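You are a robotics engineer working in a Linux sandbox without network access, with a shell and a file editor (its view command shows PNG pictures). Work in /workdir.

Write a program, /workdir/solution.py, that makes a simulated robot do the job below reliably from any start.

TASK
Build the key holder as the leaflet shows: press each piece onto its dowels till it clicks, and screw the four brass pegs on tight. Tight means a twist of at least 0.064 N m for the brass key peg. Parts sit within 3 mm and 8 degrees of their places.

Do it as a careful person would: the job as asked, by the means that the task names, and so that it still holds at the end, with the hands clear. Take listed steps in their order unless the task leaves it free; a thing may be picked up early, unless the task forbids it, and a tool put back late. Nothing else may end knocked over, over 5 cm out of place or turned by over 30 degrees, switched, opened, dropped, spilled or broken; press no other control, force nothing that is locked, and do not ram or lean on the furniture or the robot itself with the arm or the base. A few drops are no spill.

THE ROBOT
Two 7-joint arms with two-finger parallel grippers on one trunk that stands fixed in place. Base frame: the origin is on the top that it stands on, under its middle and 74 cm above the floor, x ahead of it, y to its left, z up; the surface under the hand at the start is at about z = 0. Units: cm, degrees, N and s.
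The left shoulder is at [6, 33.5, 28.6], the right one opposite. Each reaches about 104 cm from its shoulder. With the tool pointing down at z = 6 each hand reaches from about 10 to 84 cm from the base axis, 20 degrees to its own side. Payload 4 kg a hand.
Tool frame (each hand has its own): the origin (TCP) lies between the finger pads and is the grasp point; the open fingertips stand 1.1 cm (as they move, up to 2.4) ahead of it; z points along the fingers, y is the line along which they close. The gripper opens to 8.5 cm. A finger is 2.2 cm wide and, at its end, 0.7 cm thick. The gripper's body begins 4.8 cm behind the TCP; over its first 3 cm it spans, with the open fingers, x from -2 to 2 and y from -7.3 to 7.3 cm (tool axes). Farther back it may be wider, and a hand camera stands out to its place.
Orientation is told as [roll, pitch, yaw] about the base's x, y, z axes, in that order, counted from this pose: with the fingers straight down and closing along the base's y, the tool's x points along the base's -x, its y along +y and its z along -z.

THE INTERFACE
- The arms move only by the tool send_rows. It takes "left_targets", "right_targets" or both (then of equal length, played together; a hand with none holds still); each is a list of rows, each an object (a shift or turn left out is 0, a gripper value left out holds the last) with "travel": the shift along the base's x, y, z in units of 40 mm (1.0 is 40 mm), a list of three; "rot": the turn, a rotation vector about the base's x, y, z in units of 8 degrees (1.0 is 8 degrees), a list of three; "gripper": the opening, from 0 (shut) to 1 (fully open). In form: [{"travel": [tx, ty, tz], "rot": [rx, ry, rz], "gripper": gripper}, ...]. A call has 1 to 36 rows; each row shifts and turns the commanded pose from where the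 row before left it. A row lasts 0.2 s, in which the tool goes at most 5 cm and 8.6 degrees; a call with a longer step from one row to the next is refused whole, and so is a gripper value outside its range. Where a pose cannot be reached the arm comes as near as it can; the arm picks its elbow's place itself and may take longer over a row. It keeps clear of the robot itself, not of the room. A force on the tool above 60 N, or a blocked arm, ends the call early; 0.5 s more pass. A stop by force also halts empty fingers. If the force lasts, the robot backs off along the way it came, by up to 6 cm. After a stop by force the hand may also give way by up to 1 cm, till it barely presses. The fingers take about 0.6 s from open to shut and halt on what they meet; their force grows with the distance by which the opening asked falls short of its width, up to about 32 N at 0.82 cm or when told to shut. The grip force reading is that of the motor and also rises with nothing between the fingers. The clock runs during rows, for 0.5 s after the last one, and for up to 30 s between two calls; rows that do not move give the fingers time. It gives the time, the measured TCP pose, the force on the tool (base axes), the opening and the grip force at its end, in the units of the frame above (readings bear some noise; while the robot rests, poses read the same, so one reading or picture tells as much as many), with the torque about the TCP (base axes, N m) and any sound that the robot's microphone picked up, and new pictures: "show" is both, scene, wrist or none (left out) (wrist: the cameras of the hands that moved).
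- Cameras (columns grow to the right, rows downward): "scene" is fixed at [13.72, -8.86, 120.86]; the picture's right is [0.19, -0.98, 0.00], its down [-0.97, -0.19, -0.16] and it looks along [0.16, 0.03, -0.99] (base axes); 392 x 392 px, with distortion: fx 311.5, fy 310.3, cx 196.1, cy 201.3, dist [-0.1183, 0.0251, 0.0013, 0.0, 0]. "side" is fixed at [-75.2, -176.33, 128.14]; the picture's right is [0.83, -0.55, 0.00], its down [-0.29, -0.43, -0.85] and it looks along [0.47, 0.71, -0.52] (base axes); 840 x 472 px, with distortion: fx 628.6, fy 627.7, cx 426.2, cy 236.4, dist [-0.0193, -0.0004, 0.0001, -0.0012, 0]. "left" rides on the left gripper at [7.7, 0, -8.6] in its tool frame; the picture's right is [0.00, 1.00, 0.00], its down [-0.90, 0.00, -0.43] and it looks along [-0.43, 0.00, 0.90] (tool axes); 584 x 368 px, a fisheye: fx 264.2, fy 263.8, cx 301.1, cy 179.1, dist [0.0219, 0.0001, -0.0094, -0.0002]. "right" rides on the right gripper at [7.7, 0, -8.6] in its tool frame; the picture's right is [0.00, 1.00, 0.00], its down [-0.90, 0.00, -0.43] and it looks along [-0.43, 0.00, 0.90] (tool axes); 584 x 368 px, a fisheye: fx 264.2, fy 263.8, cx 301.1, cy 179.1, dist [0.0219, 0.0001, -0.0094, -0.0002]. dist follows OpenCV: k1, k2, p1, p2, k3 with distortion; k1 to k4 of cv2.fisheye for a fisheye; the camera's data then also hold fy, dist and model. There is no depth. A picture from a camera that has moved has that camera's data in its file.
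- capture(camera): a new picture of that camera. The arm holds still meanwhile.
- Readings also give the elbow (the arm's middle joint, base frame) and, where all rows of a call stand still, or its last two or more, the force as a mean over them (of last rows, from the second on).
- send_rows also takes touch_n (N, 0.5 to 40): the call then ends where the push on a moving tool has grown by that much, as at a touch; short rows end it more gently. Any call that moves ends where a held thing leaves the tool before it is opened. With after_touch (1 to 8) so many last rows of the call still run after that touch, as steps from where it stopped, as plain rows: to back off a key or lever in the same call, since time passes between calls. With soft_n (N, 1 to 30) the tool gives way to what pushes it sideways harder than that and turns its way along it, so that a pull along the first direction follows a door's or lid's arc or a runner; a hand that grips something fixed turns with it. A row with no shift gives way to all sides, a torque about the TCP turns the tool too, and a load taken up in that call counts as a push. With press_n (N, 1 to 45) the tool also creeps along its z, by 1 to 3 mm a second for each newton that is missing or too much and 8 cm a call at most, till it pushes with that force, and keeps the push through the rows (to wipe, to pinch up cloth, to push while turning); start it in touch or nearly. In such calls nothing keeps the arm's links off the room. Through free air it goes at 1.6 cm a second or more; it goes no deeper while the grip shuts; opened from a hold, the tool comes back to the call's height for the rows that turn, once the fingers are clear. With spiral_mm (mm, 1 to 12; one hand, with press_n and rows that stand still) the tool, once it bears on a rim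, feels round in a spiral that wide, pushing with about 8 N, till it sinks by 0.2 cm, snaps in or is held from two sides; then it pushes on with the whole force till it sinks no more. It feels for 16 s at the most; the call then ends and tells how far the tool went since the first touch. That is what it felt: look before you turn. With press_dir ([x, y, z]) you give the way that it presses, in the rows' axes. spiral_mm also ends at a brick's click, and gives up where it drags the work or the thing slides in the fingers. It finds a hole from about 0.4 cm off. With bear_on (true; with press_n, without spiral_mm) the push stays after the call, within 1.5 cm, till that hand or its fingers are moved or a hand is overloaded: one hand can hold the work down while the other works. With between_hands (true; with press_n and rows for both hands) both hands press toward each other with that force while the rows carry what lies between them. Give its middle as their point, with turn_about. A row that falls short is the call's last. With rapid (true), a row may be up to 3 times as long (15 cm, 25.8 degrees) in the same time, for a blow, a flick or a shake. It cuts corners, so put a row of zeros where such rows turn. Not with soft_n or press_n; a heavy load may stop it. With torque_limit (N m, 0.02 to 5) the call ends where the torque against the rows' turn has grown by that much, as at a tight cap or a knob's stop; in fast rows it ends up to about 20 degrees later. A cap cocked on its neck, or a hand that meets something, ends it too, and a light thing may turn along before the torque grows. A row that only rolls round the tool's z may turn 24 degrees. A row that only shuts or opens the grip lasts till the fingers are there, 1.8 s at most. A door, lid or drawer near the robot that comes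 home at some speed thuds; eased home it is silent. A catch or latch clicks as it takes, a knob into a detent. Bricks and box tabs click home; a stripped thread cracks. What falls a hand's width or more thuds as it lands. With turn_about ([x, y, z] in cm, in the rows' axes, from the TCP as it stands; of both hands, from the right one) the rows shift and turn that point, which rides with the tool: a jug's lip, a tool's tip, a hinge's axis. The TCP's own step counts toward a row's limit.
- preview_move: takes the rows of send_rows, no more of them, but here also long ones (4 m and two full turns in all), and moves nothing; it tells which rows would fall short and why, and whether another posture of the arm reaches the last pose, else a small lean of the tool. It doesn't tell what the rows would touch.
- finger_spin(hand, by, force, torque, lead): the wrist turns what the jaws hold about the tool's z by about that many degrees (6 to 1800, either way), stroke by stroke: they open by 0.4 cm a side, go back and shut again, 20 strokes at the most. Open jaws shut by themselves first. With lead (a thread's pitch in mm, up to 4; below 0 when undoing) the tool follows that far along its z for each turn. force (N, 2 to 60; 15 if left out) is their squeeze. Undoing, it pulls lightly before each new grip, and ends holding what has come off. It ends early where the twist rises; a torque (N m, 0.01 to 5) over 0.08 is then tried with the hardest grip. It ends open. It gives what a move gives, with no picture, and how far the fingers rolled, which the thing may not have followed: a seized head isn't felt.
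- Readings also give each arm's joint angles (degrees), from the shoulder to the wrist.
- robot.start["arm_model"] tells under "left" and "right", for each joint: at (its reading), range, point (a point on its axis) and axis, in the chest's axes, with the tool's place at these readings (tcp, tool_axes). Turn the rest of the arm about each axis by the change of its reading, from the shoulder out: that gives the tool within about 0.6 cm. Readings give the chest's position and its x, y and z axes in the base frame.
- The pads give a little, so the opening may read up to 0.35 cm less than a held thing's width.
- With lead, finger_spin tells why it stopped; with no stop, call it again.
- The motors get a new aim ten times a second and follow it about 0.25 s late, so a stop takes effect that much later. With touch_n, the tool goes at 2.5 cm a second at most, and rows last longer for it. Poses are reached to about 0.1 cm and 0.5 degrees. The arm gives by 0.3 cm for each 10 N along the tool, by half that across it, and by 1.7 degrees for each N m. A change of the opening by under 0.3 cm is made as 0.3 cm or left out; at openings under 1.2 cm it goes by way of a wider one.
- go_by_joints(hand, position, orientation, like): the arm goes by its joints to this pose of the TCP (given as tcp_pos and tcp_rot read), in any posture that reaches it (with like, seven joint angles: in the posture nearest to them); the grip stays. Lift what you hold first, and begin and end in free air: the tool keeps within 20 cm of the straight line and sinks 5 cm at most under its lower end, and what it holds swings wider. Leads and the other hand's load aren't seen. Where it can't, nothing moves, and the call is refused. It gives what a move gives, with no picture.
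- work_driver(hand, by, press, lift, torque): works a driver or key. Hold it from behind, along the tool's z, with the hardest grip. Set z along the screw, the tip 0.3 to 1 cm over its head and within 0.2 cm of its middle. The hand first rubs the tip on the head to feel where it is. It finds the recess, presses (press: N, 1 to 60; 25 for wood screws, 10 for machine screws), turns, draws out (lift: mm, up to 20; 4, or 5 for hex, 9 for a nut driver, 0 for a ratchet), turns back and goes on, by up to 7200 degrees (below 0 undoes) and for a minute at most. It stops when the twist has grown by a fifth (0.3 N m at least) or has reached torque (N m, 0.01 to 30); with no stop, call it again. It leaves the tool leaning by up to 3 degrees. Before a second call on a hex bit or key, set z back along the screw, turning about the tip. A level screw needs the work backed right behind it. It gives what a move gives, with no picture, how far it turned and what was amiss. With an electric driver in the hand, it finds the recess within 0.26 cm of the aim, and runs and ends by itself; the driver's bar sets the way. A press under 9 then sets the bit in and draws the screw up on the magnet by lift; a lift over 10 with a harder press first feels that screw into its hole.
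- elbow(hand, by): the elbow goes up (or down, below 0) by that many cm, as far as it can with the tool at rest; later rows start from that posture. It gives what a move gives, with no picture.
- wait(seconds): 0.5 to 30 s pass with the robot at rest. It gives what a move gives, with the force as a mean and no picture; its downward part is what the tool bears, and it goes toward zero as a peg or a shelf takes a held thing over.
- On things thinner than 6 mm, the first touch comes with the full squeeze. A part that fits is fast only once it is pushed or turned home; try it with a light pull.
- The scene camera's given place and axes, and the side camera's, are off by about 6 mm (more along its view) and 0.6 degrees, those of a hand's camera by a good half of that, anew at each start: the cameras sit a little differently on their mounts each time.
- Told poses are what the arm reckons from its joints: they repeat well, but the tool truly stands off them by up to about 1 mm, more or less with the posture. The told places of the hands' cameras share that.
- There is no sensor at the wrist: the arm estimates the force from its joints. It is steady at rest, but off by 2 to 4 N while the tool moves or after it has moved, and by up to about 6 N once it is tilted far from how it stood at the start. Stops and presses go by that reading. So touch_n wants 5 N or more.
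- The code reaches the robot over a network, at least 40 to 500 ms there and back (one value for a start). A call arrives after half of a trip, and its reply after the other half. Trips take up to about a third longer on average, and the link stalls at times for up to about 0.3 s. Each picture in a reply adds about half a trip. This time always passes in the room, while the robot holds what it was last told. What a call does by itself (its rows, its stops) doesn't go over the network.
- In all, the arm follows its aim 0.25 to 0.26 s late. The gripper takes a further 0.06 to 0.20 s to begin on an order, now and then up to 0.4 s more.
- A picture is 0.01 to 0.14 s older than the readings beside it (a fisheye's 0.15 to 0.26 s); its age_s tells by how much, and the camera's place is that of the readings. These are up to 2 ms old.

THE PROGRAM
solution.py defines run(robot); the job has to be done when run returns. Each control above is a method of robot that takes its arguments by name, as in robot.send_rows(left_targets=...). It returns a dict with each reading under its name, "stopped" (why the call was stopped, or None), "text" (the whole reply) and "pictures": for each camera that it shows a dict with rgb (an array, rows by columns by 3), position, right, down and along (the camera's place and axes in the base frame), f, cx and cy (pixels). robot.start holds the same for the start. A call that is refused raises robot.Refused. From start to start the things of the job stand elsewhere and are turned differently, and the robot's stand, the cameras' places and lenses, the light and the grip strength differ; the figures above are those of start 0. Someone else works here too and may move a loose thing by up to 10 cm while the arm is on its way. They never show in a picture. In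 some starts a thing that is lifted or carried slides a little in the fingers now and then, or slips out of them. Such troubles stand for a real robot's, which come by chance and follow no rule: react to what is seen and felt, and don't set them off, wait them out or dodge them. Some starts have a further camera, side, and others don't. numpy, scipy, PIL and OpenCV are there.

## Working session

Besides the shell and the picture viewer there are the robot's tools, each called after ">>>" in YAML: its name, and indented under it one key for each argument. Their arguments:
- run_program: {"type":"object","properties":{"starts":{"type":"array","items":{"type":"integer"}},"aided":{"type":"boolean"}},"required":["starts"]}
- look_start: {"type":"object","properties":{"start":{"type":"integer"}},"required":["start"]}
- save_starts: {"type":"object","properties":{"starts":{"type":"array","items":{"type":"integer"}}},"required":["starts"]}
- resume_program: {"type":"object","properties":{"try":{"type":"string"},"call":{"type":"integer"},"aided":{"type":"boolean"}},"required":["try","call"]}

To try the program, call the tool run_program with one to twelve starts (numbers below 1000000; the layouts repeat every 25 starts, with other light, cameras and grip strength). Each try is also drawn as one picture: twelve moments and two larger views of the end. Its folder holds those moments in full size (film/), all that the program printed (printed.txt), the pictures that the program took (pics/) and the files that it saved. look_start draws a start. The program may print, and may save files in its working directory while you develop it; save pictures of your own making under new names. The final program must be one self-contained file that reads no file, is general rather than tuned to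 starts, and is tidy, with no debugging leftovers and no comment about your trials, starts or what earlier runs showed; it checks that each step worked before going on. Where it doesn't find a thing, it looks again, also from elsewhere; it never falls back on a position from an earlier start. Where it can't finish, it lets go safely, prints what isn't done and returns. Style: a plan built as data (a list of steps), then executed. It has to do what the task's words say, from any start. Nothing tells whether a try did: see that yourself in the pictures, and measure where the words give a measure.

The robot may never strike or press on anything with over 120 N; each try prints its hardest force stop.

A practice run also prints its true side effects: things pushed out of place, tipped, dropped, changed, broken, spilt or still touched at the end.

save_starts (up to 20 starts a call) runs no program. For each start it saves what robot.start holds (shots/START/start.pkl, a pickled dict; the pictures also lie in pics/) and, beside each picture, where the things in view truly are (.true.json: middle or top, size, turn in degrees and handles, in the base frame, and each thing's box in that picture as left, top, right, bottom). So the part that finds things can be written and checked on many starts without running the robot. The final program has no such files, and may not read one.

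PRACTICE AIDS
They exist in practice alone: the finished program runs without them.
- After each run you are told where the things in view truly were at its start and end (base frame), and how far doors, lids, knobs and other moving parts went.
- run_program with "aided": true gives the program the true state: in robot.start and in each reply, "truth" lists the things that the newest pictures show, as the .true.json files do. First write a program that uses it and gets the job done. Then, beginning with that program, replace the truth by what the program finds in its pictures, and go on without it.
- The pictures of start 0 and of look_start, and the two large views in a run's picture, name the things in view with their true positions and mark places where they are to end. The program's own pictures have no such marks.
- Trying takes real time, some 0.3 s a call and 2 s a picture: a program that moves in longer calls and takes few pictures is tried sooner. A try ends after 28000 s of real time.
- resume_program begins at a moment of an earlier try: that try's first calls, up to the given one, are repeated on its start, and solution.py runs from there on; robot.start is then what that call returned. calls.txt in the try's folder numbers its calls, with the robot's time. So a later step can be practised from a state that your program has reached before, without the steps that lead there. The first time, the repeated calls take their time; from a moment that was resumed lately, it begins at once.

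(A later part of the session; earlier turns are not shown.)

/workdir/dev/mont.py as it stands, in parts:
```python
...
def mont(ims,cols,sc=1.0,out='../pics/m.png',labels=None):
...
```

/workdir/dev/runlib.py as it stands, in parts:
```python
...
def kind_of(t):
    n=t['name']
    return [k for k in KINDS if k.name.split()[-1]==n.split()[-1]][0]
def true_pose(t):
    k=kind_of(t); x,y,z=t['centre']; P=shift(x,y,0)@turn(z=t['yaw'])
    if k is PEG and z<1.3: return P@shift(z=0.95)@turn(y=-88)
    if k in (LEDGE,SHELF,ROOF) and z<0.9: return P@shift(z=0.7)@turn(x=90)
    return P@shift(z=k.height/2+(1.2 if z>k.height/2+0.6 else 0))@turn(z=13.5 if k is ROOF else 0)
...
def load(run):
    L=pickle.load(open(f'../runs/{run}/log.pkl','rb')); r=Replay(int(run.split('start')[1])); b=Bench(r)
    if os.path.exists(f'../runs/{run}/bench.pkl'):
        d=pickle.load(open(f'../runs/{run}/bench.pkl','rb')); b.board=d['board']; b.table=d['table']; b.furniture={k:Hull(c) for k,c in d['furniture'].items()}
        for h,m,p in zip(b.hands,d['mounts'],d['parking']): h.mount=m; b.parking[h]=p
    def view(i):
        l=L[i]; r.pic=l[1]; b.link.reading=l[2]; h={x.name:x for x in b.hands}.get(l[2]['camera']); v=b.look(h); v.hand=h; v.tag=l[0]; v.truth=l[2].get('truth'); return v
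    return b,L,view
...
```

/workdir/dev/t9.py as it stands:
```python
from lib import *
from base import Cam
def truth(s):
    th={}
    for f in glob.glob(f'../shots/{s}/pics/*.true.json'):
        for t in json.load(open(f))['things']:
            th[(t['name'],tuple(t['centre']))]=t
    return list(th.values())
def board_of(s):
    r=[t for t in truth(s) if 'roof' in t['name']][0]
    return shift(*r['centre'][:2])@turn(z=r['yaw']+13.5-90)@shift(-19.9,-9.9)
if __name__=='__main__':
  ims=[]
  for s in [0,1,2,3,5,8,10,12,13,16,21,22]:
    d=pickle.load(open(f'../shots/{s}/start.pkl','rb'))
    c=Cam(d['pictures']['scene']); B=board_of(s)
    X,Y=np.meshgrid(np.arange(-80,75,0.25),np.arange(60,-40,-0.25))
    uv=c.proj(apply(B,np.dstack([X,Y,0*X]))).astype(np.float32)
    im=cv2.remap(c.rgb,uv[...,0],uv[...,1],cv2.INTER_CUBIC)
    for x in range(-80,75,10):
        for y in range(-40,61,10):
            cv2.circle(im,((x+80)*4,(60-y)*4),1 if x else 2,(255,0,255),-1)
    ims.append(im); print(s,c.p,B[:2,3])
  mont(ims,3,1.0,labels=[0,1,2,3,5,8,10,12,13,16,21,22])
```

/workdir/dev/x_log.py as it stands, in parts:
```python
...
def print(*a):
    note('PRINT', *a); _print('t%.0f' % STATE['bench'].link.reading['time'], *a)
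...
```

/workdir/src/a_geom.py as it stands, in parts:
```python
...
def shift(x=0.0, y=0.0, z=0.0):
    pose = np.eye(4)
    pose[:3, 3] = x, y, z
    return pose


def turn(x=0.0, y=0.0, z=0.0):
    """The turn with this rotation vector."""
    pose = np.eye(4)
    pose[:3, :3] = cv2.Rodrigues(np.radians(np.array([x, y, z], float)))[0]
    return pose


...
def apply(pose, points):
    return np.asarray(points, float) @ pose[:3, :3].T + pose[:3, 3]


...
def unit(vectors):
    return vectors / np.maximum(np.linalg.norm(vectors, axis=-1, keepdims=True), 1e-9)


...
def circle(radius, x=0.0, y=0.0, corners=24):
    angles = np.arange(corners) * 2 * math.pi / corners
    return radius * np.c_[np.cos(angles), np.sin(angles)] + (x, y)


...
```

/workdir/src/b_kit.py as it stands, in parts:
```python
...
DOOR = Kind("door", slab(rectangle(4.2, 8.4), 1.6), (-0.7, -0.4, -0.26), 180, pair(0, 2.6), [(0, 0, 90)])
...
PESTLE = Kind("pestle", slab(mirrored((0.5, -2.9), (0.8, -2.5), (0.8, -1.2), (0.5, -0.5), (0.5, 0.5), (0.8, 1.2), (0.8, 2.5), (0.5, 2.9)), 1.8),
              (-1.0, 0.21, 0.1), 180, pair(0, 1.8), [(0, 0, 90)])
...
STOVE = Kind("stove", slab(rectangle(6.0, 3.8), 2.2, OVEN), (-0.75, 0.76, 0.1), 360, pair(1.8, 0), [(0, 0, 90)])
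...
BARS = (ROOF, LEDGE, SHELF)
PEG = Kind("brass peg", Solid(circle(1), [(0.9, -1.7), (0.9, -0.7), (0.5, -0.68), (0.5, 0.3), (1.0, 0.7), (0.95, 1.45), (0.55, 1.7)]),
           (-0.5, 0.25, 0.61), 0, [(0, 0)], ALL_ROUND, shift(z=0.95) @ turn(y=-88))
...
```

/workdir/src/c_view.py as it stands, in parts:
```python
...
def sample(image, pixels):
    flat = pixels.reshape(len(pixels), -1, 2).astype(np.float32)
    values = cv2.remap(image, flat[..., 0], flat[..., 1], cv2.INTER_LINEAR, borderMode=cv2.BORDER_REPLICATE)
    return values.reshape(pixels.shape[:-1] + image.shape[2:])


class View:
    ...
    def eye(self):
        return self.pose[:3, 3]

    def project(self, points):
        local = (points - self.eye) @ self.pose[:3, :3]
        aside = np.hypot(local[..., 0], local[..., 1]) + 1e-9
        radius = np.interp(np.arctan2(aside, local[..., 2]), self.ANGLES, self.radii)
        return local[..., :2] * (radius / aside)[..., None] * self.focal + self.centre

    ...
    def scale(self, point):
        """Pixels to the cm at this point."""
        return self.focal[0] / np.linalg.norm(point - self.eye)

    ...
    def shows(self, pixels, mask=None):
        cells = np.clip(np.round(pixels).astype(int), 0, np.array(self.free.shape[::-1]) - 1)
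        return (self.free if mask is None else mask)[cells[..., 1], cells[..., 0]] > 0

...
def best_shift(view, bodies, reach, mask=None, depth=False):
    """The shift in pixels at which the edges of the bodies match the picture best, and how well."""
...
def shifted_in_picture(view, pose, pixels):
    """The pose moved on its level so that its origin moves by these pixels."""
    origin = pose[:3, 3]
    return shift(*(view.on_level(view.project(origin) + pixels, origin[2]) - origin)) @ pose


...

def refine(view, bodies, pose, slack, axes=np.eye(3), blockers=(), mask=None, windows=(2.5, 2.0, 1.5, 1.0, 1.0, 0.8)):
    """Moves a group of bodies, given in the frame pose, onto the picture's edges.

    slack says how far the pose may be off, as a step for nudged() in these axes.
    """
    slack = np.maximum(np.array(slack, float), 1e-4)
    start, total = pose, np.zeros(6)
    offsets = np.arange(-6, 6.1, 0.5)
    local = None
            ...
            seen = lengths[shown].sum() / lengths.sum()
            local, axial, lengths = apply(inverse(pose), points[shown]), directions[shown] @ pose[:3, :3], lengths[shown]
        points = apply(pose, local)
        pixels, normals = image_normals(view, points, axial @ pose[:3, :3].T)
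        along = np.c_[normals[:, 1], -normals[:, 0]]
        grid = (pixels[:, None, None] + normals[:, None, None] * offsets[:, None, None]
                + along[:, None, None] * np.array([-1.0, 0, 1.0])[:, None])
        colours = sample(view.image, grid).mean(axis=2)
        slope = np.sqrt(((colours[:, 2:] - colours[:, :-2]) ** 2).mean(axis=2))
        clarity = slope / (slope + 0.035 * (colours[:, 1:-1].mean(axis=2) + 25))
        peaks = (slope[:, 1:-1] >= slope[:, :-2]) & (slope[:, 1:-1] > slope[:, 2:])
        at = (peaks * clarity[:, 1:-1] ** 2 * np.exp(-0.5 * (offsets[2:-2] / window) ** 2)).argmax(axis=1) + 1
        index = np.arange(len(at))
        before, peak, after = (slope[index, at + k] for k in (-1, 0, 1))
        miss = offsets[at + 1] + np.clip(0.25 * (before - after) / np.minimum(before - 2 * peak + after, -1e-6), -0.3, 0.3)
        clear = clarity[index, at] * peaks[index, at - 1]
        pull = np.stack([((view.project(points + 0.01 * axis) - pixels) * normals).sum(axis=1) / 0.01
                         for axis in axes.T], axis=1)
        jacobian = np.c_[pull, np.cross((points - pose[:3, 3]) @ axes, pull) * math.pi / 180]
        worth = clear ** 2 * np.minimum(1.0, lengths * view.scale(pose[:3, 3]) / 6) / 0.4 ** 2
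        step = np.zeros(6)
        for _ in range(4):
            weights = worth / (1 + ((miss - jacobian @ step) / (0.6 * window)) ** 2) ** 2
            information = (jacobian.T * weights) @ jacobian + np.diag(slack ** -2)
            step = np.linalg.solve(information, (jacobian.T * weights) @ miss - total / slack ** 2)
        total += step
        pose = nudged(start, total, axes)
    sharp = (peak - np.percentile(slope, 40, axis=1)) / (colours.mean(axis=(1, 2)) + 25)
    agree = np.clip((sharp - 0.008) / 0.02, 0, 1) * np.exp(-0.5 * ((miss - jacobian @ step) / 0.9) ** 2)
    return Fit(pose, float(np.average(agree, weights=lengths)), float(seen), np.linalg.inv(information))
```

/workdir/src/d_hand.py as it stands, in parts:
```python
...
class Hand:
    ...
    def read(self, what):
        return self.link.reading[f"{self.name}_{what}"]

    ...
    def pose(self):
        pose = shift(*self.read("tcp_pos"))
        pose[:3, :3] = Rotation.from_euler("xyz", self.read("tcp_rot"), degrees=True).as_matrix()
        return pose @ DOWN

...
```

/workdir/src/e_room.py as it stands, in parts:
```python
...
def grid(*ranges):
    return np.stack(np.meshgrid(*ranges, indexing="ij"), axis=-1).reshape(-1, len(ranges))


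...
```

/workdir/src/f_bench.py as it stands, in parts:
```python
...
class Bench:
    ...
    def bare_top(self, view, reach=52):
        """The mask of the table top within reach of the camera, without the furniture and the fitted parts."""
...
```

View /workdir/pics/m.png

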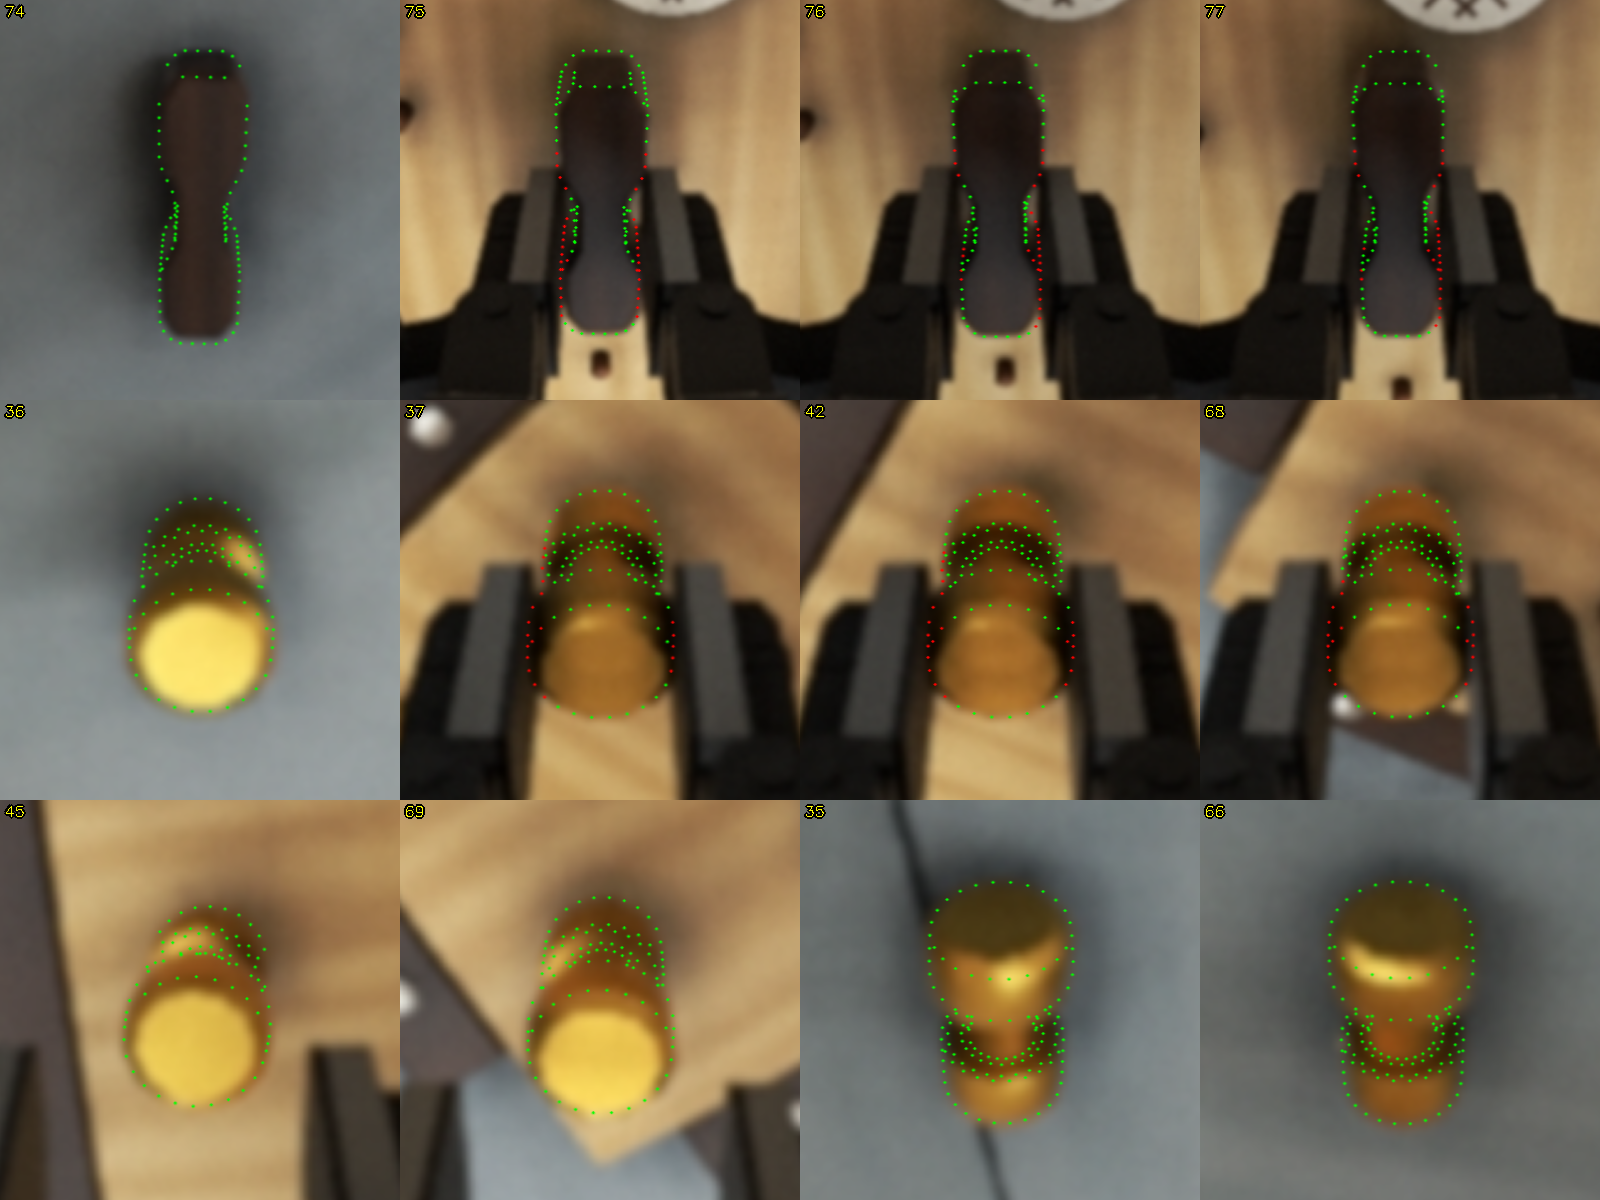

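```bash
cd /workdir/dev; cat > t36.py <<'E'
from runlib import *
import t9
print({t['name']:t['size'] for t in t9.truth(0)})
acc={}
for run in sys.argv[1:]:
    b,L,view=load(run)
    for i,l in enumerate(L):
        if l[2]['camera']=='scene' or not l[2].get('truth'): continue
        v=view(i); m=b.bare_top(v)
        for t in v.truth:
            try: k=kind_of(t)
            except IndexError: continue
            if k in BARS or t.get('tilt',0)>5 and k is not PEG: continue
            P=true_pose(t)
            if P[2,3]>1.75 or v.scale(P[:3,3])<9 or not v.shows(v.project(apply(P,k.solid.corners))).all(): continue
            if k is PEG and P[2,2]>0.5: continue
            px,s=best_shift(v,[(k.solid,P)],8)
            f=refine(v,[(k.solid,np.eye(4))],shifted_in_picture(v,P,px),(.3,.3,0,0,0,2))
            if f.support<0.45: continue
            sight=unit(v.eye-P[:3,3])
            if sight[2]<(0.93 if k is PEG else 0.8): continue
            R=4.6 if k is DOOR else 3.4 if k in (PESTLE,STOVE) else 2.6
            X,Y=np.meshgrid(np.linspace(-R,R,400),np.linspace(R,-R,400))
            pts=np.dstack([0*X,X,Y]) if k is PEG else np.dstack([X,Y,0*X+k.height/2])
            im=sample(v.image,v.project(apply(f.pose,pts)))
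            w=v.scale(P[:3,3])**2
            a=acc.setdefault(k,[0,0,0,R]); a[0]=a[0]+im*w; a[1]+=w; a[2]+=1
ims=[]
for k,(s,w,n,R) in acc.items():
    im=np.clip(255*(s/w/255)**0.6,0,255).astype(np.uint8); px=lambda P:np.round(np.c_[(P[:,0]+R),(R-P[:,1])]*399/(2*R)*8).astype(np.int32)
    out=np.r_[np.c_[k.solid.scales,k.solid.levels],np.c_[-k.solid.scales,k.solid.levels][::-1]] if k is PEG else k.solid.outline
    cv2.polylines(im,[px(out)],True,(0,255,0),1,cv2.LINE_AA,3)
    for q in px(grid(np.arange(-4,4.1,0.5),np.arange(-4,4.1,0.5))): cv2.circle(im,tuple(q.tolist()),6,(255,0,255),-1,cv2.LINE_AA,3)
    ims.append(im); print(k.name,n)
mont(ims,4,1.0,labels=[k.name for k in acc])
E
python t36.py 011_start8 011_start16 011_start22 011_start10 012_start0 012_start1
```

```text
{'miniature ledge': [24.0, 1.4, 3.2], 'miniature roof': [26.2, 7.6, 4.0], 'miniature shelf': [8.8, 1.4, 2.6], 'miniature stove': [6.0, 3.8, 2.2], 'miniature pot': [3.8, 2.6, 2.0], 'miniature mortar': [3.8, 4.4, 2.2], 'miniature pestle': [1.6, 5.8, 1.8], 'miniature door': [4.2, 8.4, 1.6], 'miniature window': [4.2, 4.2, 1.6], 'miniature water jar': [3.0, 3.8, 2.0], 'miniature cheese': [2.6, 2.6, 1.8], 'miniature sieve': [3.8, 3.8, 1.6], 'brass key peg': [2.0, 2.0, 3.4]}
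pot 1
window 3
pestle 2
door 1
cheese 2
sieve 4
```

View /workdir/pics/m.png

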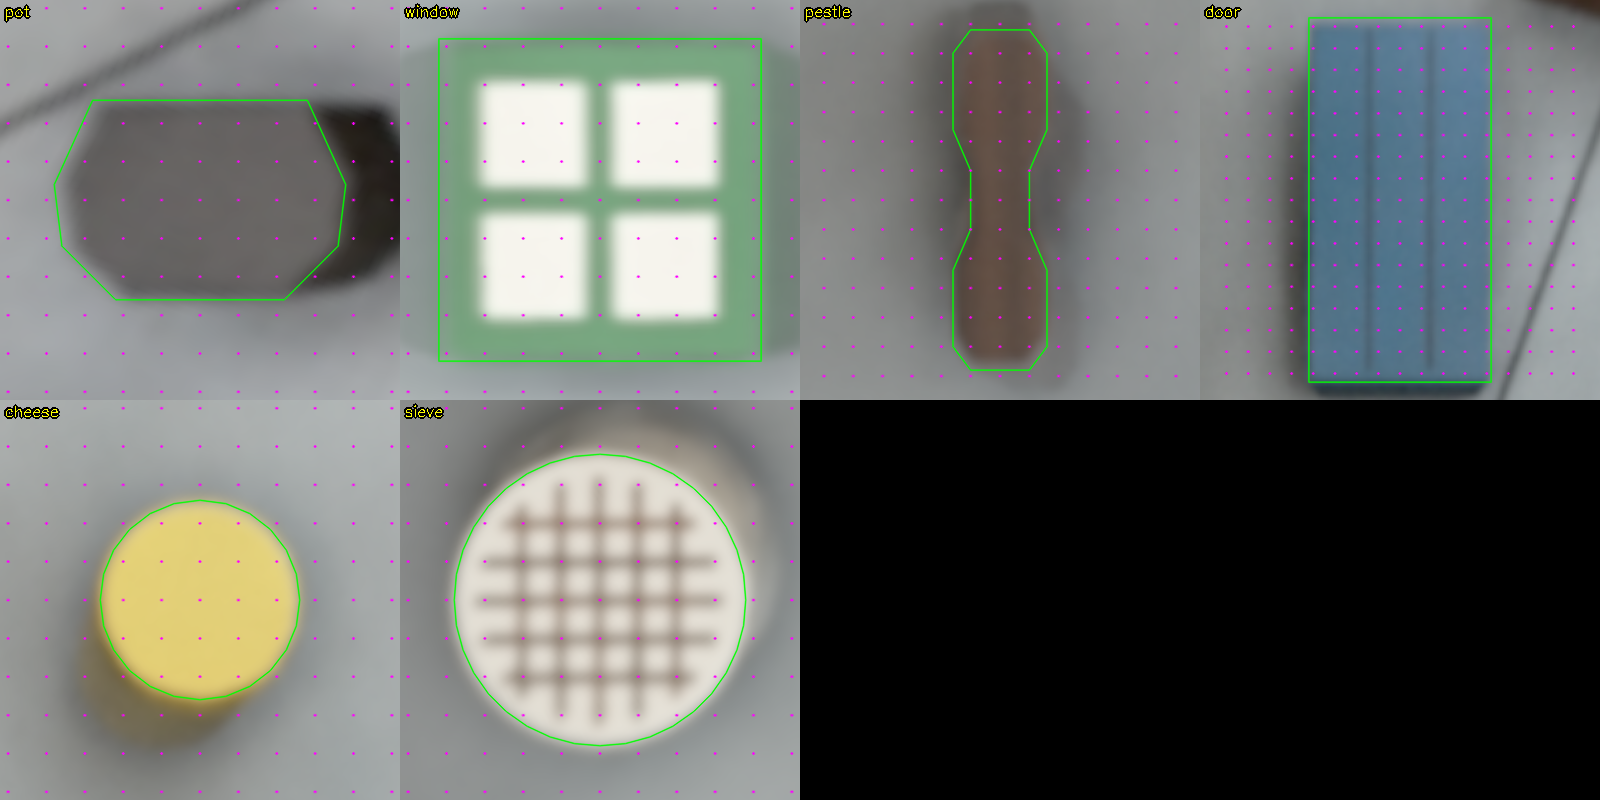

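```bash
cd /workdir && python - <<'E'
p='src/c_view.py'; s=open(p).read()
s=s.replace('''        slope = np.sqrt(((colours[:, 2:] - colours[:, :-2]) ** 2).mean(axis=2))
        clarity = slope / (slope + 0.035 * (colours[:, 1:-1].mean(axis=2) + 25))
''','''        light = (colours + 10) ** GAMMA[0]
        slope = np.sqrt(((light[:, 2:] - light[:, :-2]) ** 2).mean(axis=2))
        contrast = np.sqrt(((colours[:, 2:] - colours[:, :-2]) ** 2).mean(axis=2)) / (colours[:, 1:-1].mean(axis=2) + 25)
        clarity = contrast / (contrast + 0.035)
''')
s=s.replace("sharp = (peak - np.percentile(slope, 40, axis=1)) / (colours.mean(axis=(1, 2)) + 25)","sharp = contrast[index, at] - np.percentile(contrast, 40, axis=1)")
s=s.replace("def refine(","GAMMA = [1.0]\n\n\ndef refine(")
open(p,'w').write(s)
E
cd dev; cat > t37.py <<'E'
from runlib import *
res={}
for run in sys.argv[1:]:
    b,L,view=load(run)
    for i,l in enumerate(L):
        if l[2]['camera']=='scene' or not l[2].get('truth'): continue
        v=view(i)
        for t in v.truth:
            try: k=kind_of(t)
            except IndexError: continue
            if t.get('tilt',0)>5 or k is PEG or k in BARS: continue
            P=true_pose(t)
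            if P[2,3]>1.75 or v.scale(P[:3,3])<9 or not v.shows(v.project(apply(P,k.solid.corners))).all(): continue
            px,s=best_shift(v,[(k.solid,P)],8); P=shifted_in_picture(v,P,px); row=[]
            for g in (1,1.5,2.2,3):
                GAMMA[0]=g
                f=refine(v,[(k.solid,np.eye(4))],P,(.3,.3,0,0,0,2))
                f2=refine(v,[(k.solid,np.eye(4))],f.pose,(2,2,2,0,0,2))
                d=np.linalg.norm(f.pose[:3,3]-v.eye); d2=np.linalg.norm(f2.pose[:3,3]-v.eye)
                row+=[(d/d2-1)*k.solid.size[:2].mean()/2*v.scale(P[:3,3]),f.support]
            if row[1]>0.45: res.setdefault(k.name,[]).append(row)
for k,r in res.items(): r=np.array(r); print('%-10s'%k,len(r),'bias px',np.median(r[:,::2],axis=0),'sd',r[:,::2].std(axis=0),'support',r[:,1::2].mean(axis=0))
E
python t37.py  012_start0 012_start1
```

```text
pot        1 bias px [-0.273 -0.116  0.056  0.215] sd [0. 0. 0. 0.] support [0.906 0.937 0.913 0.855]
window     3 bias px [ 0.153 -0.159 -0.38  -0.148] sd [0.255 0.169 0.293 0.242] support [0.855 0.864 0.826 0.748]
pestle     2 bias px [-0.519 -0.433 -0.309 -0.12 ] sd [0.054 0.029 0.022 0.009] support [0.633 0.662 0.7   0.714]
door       1 bias px [-0.512 -0.531 -0.673 -0.759] sd [0. 0. 0. 0.] support [0.824 0.805 0.767 0.737]
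cheese     11 bias px [-0.312 -0.317 -0.37  -0.283] sd [0.163 0.071 0.143 0.285] support [0.81  0.833 0.782 0.667]
water jar  1 bias px [-0.631 -0.389 -0.16   0.119] sd [0. 0. 0. 0.] support [0.736 0.823 0.842 0.832]
sieve      4 bias px [ 0.062 -0.108 -0.305 -0.479] sd [0.087 0.082 0.072 0.08 ] support [0.92  0.896 0.828 0.724]
```

```bash
cd /workdir && sed -i 's/\*\* GAMMA\[0\]/** 1.6/' src/c_view.py && python - <<'E'
p='/workdir/src/c_view.py'; s=open(p).read()
s=s.replace("GAMMA = [1.0]\n\n\n","")
open(p,'w').write(s)
E
cd dev; cat > t38.py <<'E'
from runlib import *
ims=[];lab=[]; V=[]
for run in ['012_start1','012_start0','011_start8','011_start16','011_start22']:
    b,L,view=load(run)
    for i,l in enumerate(L):
        if l[2]['camera']=='scene' or not l[2].get('truth'): continue
        T=[t for t in l[2]['truth'] if 'peg' in t['name']]
        if not T: continue
        v=view(i)
        for t in T:
            x,y,z=t['centre']
            if t['tilt']>45: P=shift(x,y,0.95)@turn(z=t['yaw'])@turn(y=-88)
            else: P=shift(x,y,z)
            if z>3 or v.scale(P[:3,3])<11 or not v.shows(v.project(apply(P,PEG.solid.corners))).all(): continue
            px,s=best_shift(v,[(PEG.solid,P)],8); f=refine(v,[(PEG.solid,np.eye(4))],shifted_in_picture(v,P,px),(.3,.3,0,0,0,3))
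            V.append((run,i,f.pose,abs(unit(v.eye-P[:3,3])@P[:3,2]),v.scale(P[:3,3])))
            if V[-1][3]<0.35:
                s_=unit(v.eye-f.pose[:3,3]); ax=f.pose[:3,2]; side=unit(np.cross(ax,s_))
                X,Y=np.meshgrid(np.linspace(-2.2,2.2,400),np.linspace(2.2,-2.2,400))
                im=np.clip(sample(v.image,v.project(f.pose[:3,3]+X[...,None]*side+Y[...,None]*ax)),0,255).astype(np.uint8); R=2.2
                px=lambda P:np.round(np.c_[(P[:,0]+R),(R-P[:,1])]*399/(2*R)*8).astype(np.int32)
                for q in px(grid(np.arange(-4,4.1,0.5),np.arange(-4,4.1,0.5))): cv2.circle(im,tuple(q.tolist()),8,(255,0,255),-1,cv2.LINE_AA,3)
                ims.append((V[-1][3]-V[-1][4]/50,im))
pickle.dump(V,open('pegs.pkl','wb')); print(len(V),len(ims))
ims.sort(key=lambda x:x[0]); mont([i for _,i in ims[:8]],4,1.0)
E
python t38.py
```

```text
45 9
```

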